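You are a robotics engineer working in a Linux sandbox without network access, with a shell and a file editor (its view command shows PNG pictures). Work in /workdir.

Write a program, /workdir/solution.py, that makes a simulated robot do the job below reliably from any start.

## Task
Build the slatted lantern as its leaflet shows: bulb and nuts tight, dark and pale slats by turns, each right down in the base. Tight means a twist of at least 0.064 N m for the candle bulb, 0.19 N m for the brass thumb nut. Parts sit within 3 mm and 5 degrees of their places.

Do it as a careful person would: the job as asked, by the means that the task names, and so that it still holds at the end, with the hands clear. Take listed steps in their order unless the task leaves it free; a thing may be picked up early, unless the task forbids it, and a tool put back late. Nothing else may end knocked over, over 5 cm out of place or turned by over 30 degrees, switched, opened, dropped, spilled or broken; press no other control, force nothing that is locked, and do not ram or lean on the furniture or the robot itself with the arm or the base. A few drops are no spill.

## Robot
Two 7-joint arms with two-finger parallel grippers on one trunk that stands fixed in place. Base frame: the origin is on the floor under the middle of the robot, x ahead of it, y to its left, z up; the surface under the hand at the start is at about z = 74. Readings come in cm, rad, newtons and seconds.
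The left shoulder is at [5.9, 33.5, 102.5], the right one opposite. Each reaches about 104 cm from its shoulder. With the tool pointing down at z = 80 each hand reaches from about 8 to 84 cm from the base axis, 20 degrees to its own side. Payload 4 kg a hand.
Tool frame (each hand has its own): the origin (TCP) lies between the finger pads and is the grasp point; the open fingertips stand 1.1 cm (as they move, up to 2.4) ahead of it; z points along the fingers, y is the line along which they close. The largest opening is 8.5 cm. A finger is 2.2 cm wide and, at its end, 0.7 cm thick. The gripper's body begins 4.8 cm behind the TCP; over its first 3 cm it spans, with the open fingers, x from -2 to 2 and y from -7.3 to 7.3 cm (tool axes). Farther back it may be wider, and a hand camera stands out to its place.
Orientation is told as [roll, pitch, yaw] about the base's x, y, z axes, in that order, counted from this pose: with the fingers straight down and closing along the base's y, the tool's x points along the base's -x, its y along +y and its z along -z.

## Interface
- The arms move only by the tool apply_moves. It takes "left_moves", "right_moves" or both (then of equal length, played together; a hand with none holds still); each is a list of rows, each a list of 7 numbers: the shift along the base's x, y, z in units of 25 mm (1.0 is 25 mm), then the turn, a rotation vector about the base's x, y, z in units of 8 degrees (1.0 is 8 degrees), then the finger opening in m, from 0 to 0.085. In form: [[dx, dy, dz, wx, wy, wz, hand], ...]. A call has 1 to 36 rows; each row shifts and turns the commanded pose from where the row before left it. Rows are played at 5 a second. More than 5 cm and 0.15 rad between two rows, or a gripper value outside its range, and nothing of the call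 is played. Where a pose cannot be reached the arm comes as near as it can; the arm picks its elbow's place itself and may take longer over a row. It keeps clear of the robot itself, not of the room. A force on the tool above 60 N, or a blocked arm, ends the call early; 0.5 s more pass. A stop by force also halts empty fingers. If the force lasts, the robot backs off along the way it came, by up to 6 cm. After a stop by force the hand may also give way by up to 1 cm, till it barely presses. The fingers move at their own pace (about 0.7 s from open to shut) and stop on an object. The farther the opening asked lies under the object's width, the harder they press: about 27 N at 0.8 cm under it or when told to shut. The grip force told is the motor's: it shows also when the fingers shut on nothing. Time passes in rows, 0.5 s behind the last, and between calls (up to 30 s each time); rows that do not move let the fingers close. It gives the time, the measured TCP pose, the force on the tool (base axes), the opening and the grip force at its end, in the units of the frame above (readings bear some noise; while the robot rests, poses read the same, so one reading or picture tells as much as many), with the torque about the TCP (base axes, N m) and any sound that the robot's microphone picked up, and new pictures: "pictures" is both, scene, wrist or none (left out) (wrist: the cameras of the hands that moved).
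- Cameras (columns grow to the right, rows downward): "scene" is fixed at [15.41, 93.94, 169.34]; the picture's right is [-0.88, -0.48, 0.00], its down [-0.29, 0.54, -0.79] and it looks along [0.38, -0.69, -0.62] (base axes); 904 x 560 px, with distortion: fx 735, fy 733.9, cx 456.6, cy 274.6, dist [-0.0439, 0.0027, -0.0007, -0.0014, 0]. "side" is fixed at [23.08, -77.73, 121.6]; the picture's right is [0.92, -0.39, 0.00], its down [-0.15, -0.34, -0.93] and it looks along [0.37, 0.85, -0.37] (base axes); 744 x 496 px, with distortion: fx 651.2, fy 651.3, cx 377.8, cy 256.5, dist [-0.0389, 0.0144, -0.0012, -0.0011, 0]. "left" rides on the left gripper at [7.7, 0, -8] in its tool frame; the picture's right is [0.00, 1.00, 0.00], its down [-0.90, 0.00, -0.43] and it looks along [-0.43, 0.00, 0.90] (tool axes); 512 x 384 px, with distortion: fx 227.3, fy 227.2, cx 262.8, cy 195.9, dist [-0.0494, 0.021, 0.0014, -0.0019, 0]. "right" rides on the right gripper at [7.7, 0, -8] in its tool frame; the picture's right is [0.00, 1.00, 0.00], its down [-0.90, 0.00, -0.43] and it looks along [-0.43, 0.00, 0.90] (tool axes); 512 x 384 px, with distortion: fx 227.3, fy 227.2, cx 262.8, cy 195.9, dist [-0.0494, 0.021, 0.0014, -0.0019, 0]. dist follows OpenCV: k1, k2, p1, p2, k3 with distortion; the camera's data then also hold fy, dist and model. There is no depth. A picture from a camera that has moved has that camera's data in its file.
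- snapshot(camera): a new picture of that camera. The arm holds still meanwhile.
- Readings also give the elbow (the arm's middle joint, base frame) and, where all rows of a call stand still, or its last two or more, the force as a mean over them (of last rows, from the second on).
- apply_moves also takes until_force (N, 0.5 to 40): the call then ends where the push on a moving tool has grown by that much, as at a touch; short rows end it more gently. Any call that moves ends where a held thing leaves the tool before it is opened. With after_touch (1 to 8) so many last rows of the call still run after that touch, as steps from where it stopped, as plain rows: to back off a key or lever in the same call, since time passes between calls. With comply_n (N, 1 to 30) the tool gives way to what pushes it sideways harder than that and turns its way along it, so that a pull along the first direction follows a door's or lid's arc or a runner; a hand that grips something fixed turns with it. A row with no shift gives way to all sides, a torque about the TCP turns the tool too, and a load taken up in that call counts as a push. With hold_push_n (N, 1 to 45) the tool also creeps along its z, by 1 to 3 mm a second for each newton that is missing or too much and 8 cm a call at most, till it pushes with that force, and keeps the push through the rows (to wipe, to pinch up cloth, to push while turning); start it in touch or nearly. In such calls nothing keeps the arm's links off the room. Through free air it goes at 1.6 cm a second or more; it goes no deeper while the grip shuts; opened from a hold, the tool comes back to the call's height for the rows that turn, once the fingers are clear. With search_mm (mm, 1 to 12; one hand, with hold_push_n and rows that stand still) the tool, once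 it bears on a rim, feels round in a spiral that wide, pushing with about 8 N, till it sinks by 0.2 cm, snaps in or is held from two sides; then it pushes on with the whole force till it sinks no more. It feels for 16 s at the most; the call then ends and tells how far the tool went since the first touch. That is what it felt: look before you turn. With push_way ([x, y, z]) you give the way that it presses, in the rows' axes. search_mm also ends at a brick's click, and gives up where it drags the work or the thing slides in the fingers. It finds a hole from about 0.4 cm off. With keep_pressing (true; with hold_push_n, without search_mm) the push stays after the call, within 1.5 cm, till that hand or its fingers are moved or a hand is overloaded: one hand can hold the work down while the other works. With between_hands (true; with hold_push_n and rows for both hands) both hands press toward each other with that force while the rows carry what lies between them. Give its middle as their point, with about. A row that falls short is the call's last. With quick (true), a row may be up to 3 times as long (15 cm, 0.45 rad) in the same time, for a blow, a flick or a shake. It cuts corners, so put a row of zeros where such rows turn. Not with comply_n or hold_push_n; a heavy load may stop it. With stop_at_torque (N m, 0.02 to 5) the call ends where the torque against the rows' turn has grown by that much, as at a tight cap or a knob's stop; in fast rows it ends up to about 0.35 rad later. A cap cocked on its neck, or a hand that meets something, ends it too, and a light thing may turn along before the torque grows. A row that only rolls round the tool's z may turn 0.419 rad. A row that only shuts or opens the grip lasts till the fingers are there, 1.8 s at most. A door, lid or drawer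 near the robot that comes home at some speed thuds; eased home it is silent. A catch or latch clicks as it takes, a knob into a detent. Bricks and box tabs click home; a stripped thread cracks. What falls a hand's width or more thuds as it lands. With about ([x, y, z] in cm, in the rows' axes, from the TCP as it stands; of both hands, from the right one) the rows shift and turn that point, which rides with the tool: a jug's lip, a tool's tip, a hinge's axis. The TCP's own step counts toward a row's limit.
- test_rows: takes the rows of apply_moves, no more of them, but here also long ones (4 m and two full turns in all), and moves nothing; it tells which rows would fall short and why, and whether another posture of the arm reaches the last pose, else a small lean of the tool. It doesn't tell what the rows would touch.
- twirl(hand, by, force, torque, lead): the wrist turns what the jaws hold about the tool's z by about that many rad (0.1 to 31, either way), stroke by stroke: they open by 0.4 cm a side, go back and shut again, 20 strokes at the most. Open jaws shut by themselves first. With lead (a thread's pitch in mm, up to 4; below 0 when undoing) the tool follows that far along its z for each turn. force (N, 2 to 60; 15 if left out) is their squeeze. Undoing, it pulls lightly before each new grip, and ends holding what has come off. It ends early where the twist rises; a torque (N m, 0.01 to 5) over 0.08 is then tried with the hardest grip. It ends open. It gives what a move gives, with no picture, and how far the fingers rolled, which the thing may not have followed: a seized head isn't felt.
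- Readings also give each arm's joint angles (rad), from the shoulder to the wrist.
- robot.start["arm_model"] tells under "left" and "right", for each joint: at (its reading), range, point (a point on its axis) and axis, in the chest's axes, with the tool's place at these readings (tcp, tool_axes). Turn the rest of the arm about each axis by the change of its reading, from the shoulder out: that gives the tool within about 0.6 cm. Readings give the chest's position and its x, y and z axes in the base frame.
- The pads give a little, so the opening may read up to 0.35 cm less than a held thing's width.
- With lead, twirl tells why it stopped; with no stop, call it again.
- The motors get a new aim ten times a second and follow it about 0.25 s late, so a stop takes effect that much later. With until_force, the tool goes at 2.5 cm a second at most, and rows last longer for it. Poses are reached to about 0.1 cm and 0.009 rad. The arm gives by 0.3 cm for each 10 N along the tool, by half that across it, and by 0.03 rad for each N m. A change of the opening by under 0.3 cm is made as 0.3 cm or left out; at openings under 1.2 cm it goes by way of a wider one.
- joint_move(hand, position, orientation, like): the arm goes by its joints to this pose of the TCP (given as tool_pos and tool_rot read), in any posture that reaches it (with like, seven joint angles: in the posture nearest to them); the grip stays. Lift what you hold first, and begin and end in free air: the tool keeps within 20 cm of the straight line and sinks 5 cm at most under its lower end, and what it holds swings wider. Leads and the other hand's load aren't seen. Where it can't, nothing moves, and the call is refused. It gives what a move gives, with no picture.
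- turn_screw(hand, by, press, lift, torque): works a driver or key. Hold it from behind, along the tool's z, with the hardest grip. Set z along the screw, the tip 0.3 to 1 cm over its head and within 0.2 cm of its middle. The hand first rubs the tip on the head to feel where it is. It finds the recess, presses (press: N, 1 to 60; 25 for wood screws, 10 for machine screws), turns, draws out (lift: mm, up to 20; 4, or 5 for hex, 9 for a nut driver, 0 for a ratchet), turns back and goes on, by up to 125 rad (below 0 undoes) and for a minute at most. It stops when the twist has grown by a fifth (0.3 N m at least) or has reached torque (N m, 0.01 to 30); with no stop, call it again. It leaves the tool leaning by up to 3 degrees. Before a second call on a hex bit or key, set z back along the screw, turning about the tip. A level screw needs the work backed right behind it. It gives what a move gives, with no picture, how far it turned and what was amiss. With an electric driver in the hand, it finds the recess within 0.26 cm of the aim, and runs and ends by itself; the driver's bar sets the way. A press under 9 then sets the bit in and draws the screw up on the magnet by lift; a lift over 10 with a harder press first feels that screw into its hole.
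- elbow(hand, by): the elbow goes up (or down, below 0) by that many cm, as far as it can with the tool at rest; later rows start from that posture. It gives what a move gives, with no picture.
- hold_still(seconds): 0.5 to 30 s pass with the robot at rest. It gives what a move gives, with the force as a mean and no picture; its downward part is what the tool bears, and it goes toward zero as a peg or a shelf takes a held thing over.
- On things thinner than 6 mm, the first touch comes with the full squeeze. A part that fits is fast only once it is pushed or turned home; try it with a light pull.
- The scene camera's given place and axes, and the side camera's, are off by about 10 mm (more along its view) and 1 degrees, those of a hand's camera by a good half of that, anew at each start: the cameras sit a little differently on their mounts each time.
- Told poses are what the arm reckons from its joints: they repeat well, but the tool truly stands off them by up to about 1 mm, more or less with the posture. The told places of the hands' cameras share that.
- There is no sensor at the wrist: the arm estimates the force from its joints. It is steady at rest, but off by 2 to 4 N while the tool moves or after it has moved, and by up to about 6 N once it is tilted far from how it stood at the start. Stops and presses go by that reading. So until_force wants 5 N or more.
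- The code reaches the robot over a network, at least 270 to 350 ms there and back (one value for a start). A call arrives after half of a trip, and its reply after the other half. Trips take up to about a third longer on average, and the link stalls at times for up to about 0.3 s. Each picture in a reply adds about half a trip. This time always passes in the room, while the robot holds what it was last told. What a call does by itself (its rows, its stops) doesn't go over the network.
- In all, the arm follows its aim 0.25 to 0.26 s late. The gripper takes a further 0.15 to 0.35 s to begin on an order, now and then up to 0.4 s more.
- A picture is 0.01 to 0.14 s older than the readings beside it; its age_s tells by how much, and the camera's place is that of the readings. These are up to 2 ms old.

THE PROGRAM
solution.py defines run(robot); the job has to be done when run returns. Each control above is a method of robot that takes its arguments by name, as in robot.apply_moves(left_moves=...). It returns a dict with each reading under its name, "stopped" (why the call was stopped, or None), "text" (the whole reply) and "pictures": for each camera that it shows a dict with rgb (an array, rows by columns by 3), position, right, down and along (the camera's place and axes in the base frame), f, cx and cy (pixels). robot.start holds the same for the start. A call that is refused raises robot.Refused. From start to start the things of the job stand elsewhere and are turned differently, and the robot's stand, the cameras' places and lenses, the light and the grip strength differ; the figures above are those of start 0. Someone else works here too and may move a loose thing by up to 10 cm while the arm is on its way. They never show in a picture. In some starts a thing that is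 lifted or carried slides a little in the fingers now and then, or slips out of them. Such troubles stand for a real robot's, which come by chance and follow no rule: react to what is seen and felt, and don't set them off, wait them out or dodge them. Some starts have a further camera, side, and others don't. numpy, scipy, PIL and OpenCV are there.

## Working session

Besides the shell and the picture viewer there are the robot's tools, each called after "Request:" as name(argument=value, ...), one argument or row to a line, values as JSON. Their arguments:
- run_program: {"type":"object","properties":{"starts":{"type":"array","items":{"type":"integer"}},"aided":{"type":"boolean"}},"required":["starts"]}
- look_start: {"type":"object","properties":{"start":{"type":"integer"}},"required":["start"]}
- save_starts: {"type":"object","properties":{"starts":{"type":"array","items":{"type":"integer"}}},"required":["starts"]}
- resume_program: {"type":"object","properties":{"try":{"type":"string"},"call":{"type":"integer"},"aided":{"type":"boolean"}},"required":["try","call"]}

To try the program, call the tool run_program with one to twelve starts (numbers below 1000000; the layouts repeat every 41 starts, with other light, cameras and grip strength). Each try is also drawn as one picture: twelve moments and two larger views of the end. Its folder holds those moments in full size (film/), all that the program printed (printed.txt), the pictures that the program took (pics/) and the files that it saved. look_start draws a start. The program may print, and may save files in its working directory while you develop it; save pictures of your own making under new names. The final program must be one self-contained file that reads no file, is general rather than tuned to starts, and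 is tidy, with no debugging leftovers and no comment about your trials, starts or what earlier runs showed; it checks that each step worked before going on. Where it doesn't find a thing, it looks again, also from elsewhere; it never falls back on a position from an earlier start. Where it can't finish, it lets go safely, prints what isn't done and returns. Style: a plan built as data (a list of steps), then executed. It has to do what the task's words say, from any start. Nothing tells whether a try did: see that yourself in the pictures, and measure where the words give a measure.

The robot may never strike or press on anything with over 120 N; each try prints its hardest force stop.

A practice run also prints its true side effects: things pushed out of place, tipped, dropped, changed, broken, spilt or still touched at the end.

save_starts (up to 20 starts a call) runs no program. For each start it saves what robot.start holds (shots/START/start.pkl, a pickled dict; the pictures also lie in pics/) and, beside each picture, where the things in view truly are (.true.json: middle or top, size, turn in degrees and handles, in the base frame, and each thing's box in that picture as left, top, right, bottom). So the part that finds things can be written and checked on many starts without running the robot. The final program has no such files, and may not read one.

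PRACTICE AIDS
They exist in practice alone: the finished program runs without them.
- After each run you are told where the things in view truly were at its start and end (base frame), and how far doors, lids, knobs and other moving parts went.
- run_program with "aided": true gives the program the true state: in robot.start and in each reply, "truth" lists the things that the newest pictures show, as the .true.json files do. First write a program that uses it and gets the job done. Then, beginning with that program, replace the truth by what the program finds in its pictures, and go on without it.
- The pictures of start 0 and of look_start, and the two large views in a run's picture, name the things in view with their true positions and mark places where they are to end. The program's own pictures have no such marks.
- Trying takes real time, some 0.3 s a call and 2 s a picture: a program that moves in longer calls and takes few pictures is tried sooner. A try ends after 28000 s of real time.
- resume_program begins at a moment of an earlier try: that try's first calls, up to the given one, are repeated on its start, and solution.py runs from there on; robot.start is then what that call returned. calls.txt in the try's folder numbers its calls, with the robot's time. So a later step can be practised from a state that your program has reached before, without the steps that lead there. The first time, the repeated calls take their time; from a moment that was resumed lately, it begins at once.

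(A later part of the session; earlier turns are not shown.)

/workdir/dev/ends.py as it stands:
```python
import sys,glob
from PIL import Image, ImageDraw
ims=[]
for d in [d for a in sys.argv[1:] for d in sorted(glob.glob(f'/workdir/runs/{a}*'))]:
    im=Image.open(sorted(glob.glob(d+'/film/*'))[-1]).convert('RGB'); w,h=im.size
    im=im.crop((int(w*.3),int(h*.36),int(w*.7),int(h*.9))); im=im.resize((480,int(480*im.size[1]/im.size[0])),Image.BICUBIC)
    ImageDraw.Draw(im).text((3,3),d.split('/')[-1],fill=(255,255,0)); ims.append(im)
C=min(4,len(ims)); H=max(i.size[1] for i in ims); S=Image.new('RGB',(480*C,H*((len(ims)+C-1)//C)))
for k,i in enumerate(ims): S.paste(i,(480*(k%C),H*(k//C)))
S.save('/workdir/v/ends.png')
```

```bash
cd /workdir; cp solution.py dev/solution_040.py; ls -la --time-style=full-iso runs/ | grep 040; ls runs/040_start144 runs/040_start144/film; ls runs/040_start144/pics | wc -l; ls runs/040_start144/pics | tail -5; wc -l dev/src/*
```

```text
drwxr-xr-x   4 agent agent  4096 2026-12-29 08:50:39.116033913 +0000 040_start124
drwxr-xr-x   4 agent agent  4096 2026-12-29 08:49:09.712030645 +0000 040_start126
drwxr-xr-x   4 agent agent  4096 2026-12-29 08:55:59.644045628 +0000 040_start129
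drwxr-xr-x   4 agent agent  4096 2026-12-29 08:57:12.940048307 +0000 040_start130
drwxr-xr-x   4 agent agent  4096 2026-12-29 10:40:45.432275368 +0000 040_start131
drwxr-xr-x   4 agent agent  4096 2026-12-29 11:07:55.904334961 +0000 040_start144
drwxr-xr-x   4 agent agent  4096 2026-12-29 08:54:56.600043324 +0000 040_start145
drwxr-xr-x   4 agent agent  4096 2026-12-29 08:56:48.268047405 +0000 040_start146
drwxr-xr-x   4 agent agent  4096 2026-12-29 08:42:47.236016666 +0000 040_start148
drwxr-xr-x   4 agent agent  4096 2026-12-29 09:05:37.272066740 +0000 040_start169
runs/040_start144:
calls.txt
film
film.png
pics
printed.txt
solution.py

runs/040_start144/film:
00_0s.png
01_87s.png
02_245s.png
03_391s.png
04_610s.png
05_940s.png
06_1458s.png
07_1797s.png
08_2216s.png
09_2731s.png
10_3550s.png
11_4231s.png
804
996_right.png
998_left.json
998_left.png
999_right.json
999_right.png
   242 dev/src/a_geom.py
   256 dev/src/b_arm.py
   190 dev/src/c_kit.py
   376 dev/src/d_plan.py
   306 dev/src/e_view.py
   394 dev/src/f_find.py
   179 dev/src/g_cell.py
   484 dev/src/h_steps.py
    95 dev/src/i_run.py
  2522 total
```

View /workdir/runs/040_start144/film.png

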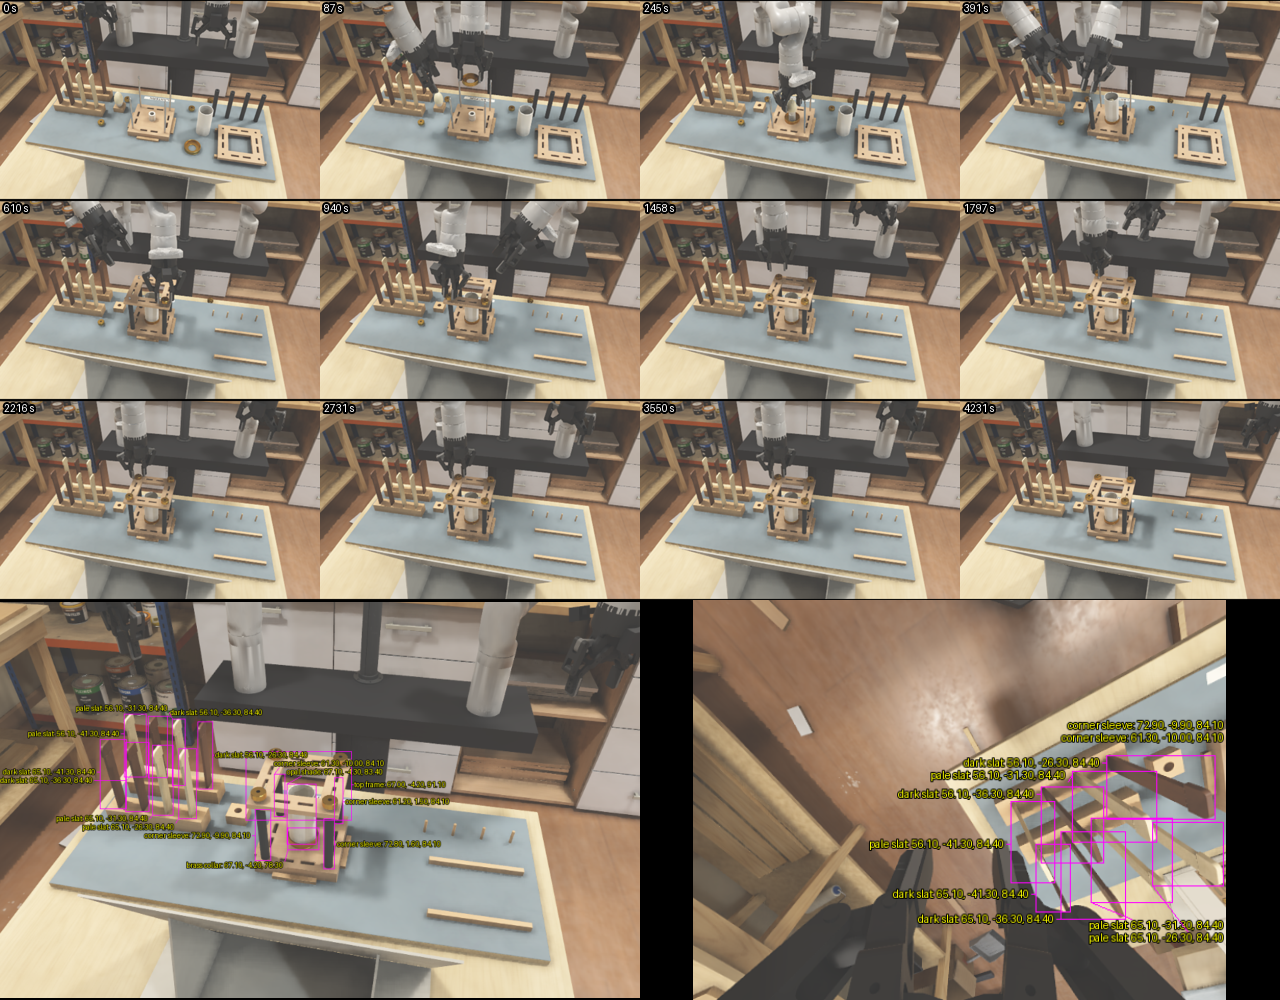

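View /workdir/runs/040_start131/film.png

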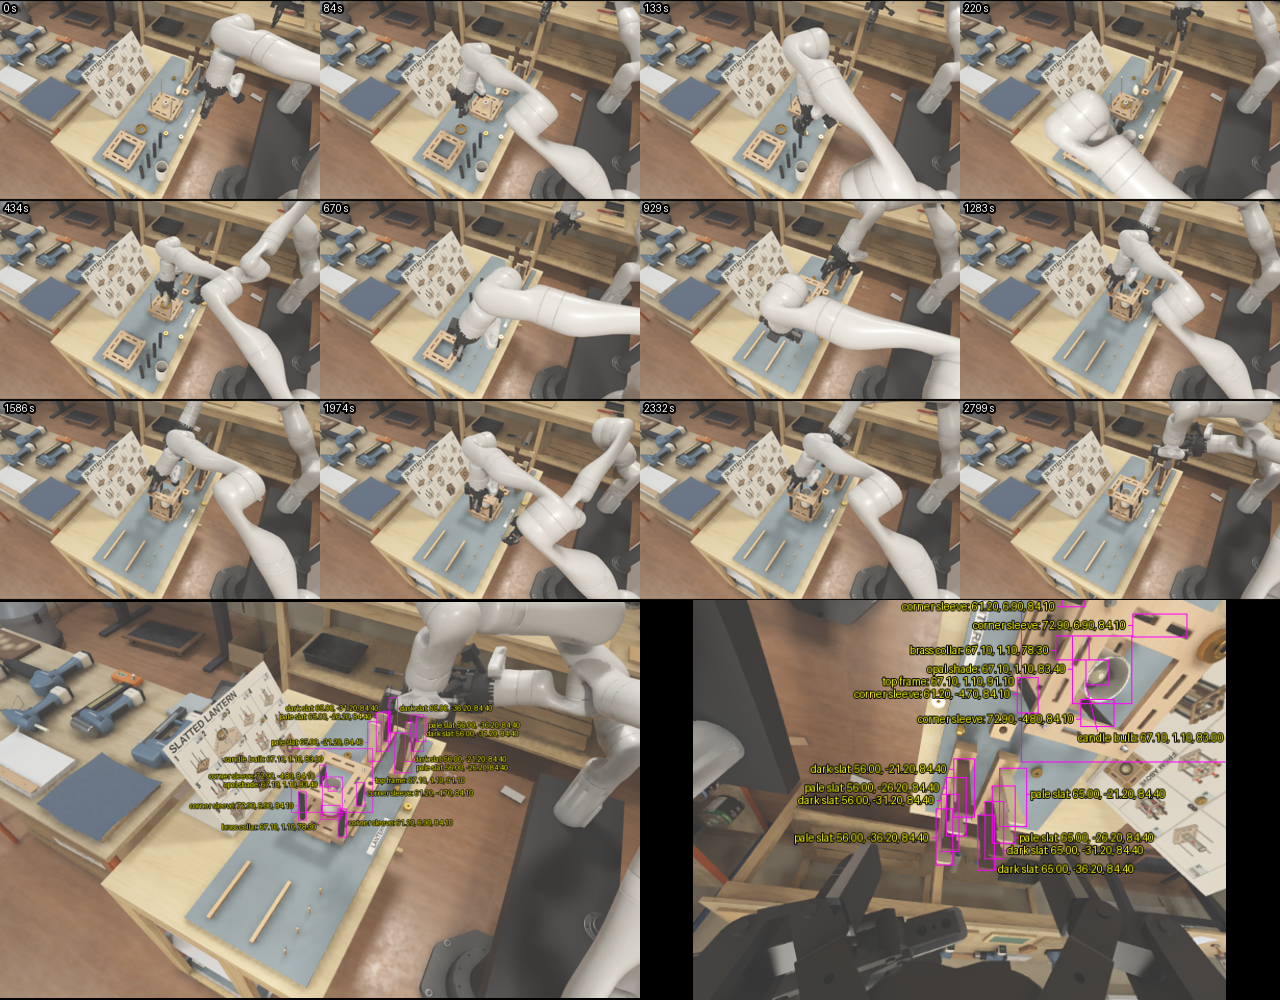

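```bash
cd /workdir/dev; cat src/i_run*
```

```text
# ----------------------------------------------------------------------------------------------
# The plan, in the leaflet's order, and its execution
# ----------------------------------------------------------------------------------------------

ATTEMPTS = 10


@dataclass
class Step:
    title: str
    action: callable
    seat: Seat = None


def find_parts(cell, _):
    if cell.bench is None:
        cell.survey()
    missing = [kind.name for kind, count in KIT.items() if len(cell.bench.all(kind)) < count]
    if missing and cell.surveys < 2:
        raise Trouble(f"not found: {', '.join(missing)}")


def clear_hands(cell, _):
    for arm in cell.arms:
        cell.park(arm)


def make_plan():
    corners = {"far left": (1, 1), "far right": (1, -1), "near left": (-1, 1), "near right": (-1, -1)}
    sides = {"far": QUARTERS[0], "left": QUARTERS[1], "right": QUARTERS[3], "near": QUARTERS[2]}
    collar = Seat(COLLAR, pose(), gate=4.0, home=0.35, search=4, lean=25 * DEG)
    bulb = Seat(BULB, pose(2.0 * Z), gate=1.6, home=0.35, search=4)
    shade = Seat(SHADE, pose(0.25 * Z), gate=10.2, home=0.35, search=4, guide=COLLAR)
    frame = Seat(FRAME, pose(FRAME_FOOT * Z), gate=2.4, home=0.35, search=4)
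    sleeves = {name: Seat(SLEEVE, pose((*PITCH * np.array(way), 0)), gate=ROD_TIP + 0.5, home=0.7, search=4)
               for name, way in corners.items()}
    nuts = {name: Seat(NUT, pose((*PITCH * np.array(way), FRAME_TOP + NUT_TRAVEL)), gate=0.85, home=0.18, search=3)
            for name, way in corners.items()}
    plan = [Step("find the parts", find_parts),
            Step("collar over the socket", mount, collar),
            Step("bulb into the socket", mount, bulb),
            Step("screw the bulb tight", screw_bulb, bulb),
            Step("shade into the collar", mount, shade)]
    plan += [Step(f"sleeve onto the {name} rod", mount, seat) for name, seat in sleeves.items()]
    plan += [Step("frame onto the rods", mount, frame)]
    for name, seat in nuts.items():
        plan += [Step(f"nut onto the {name} rod", mount, seat), Step(f"screw the {name} nut tight", screw_nut, seat)]
    plan += [Step(f"{kind.name} into the {name} side", mount,
                  Seat(kind, pose(axes=axes) @ pose((PITCH, y, -1.5), QUARTERS[1]), gate=16.1, guide=FRAME))
             for kind, y in ((DARK_SLAT, -1.9), (PALE_SLAT, 1.9)) for name, axes in sides.items()]
    return plan + [Step("hands clear", clear_hands)]


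def recover(cell, seat, afresh):
    """Gets the hands into free air after a step went wrong, and takes stock anew. Afresh, a held part is set down."""
    for arm in cell.arms if cell.bench else ():
        if arm.held and arm.grips_something(arm.held.width):
            cell.lift(arm)
        else:
            withdraw(cell, arm)
    if cell.carrier():
        cell.park(cell.other(cell.carrier()))
    if afresh:
        put_away(cell)
    if not cell.carrier():
        cell.survey([Part(seat.kind, seat.goal(cell.bench))] if seat else ())


def carry_out(cell, step):
    """Tries a step a few times; tells whether it worked."""
    troubles = []
    for _ in range(ATTEMPTS):
        try:
            if troubles:
                recover(cell, step.seat, afresh=troubles[-1] in troubles[-2:-1])
            step.action(cell, step.seat)
            return True
        except Exception as trouble:        # whatever it was, the hands get clear and the step starts anew
            troubles.append(str(trouble))
            print(f"{step.title}: {trouble}")
    return False


def run(robot):
    cell, plan = Cell(robot), make_plan()
    for number, step in enumerate(plan):
        if not carry_out(cell, step):
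            if cell.bench:
                carry_out(cell, Step("let go", put_away))
                carry_out(cell, plan[-1])
            print("Not done:", "; ".join(left.title for left in plan[number:]))
            return
    print("The lantern is built.")
```

```bash
cd /workdir/dev; timeout 60 python ends.py 040; ls -la /workdir/v/ends.png; cmp /workdir/solution.py /workdir/runs/040_start144/solution.py && echo "solution.py is the file that ran"
```

```text
-rw-r--r-- 1 agent agent 1613387 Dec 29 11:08 /workdir/v/ends.png
solution.py is the file that ran
```

View /workdir/v/ends.png

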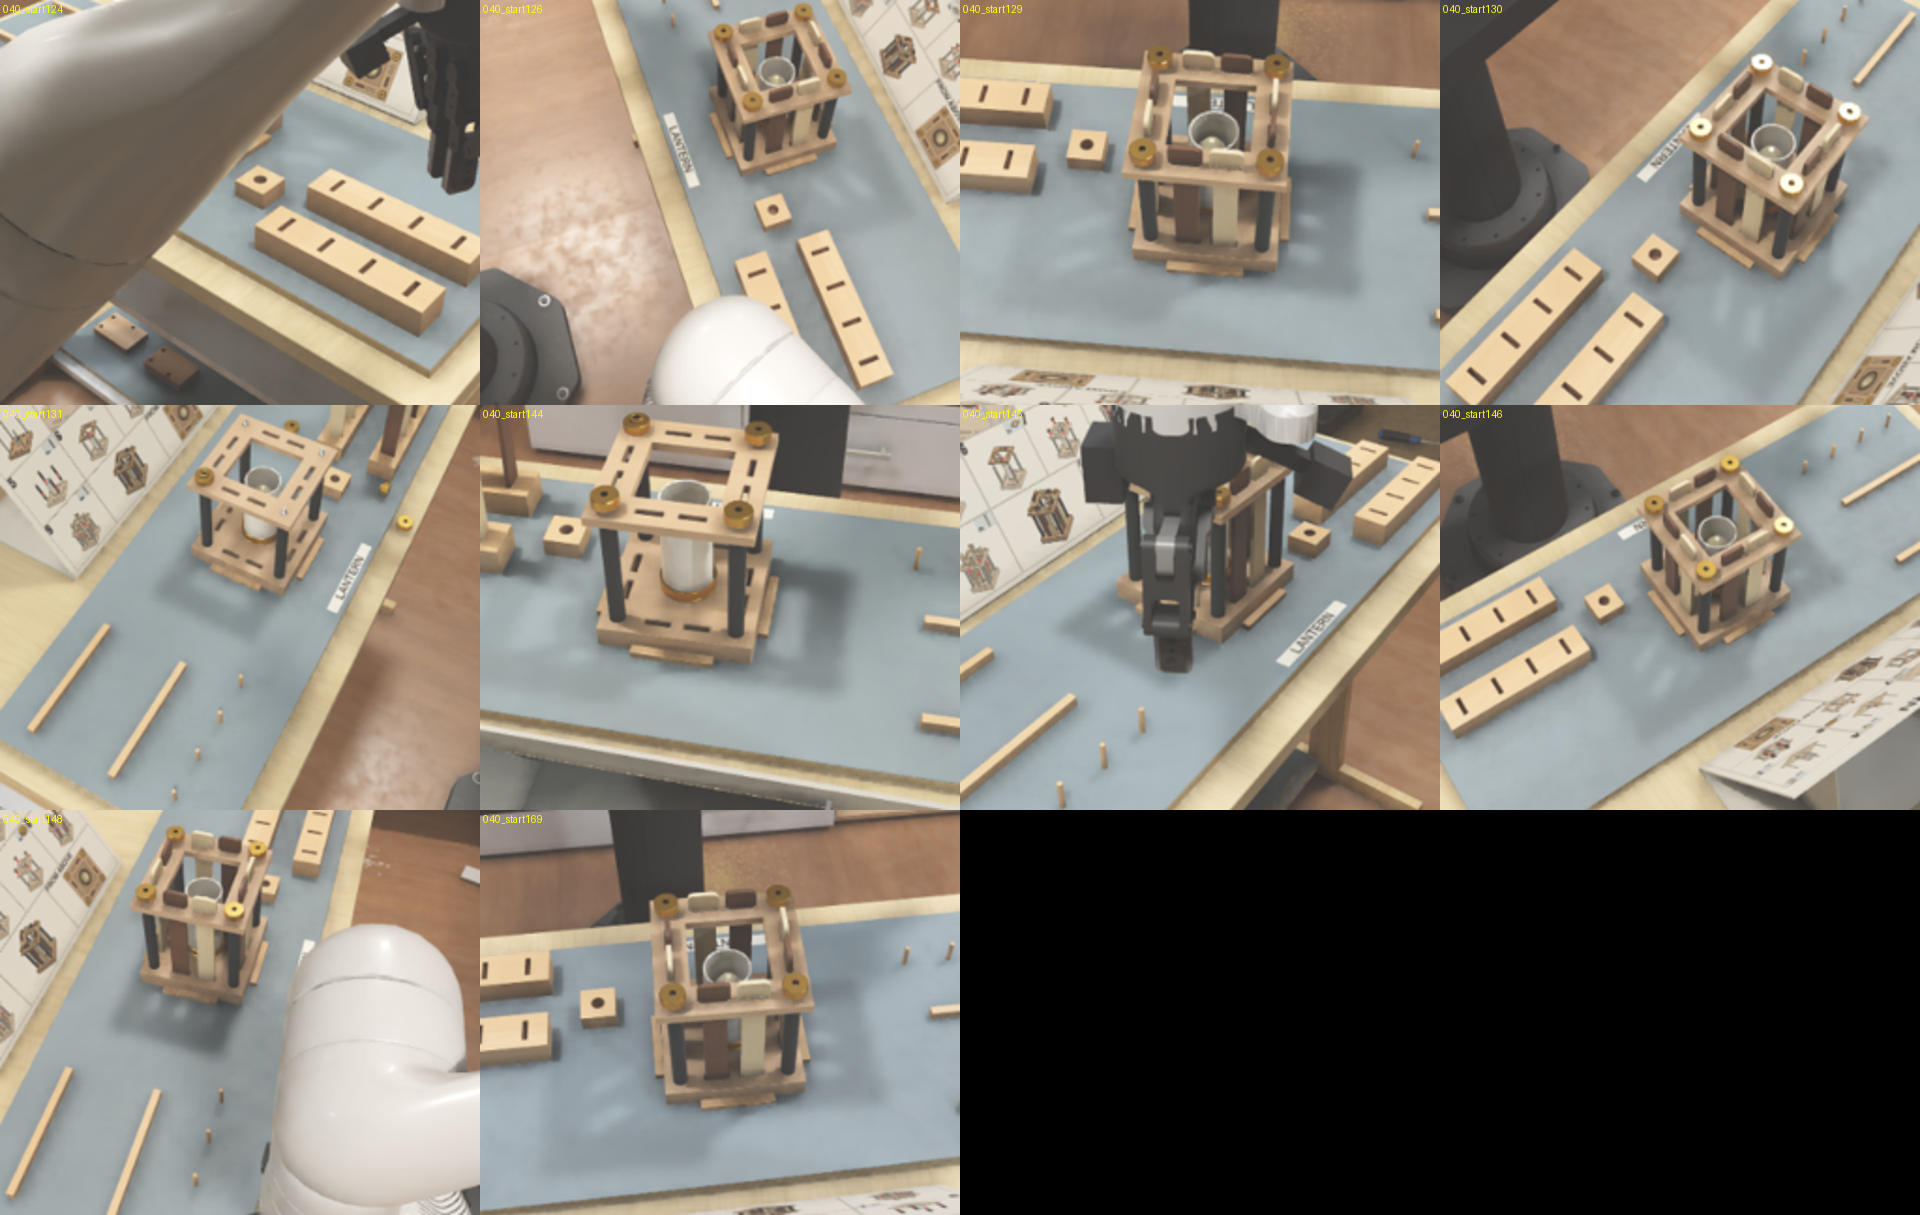

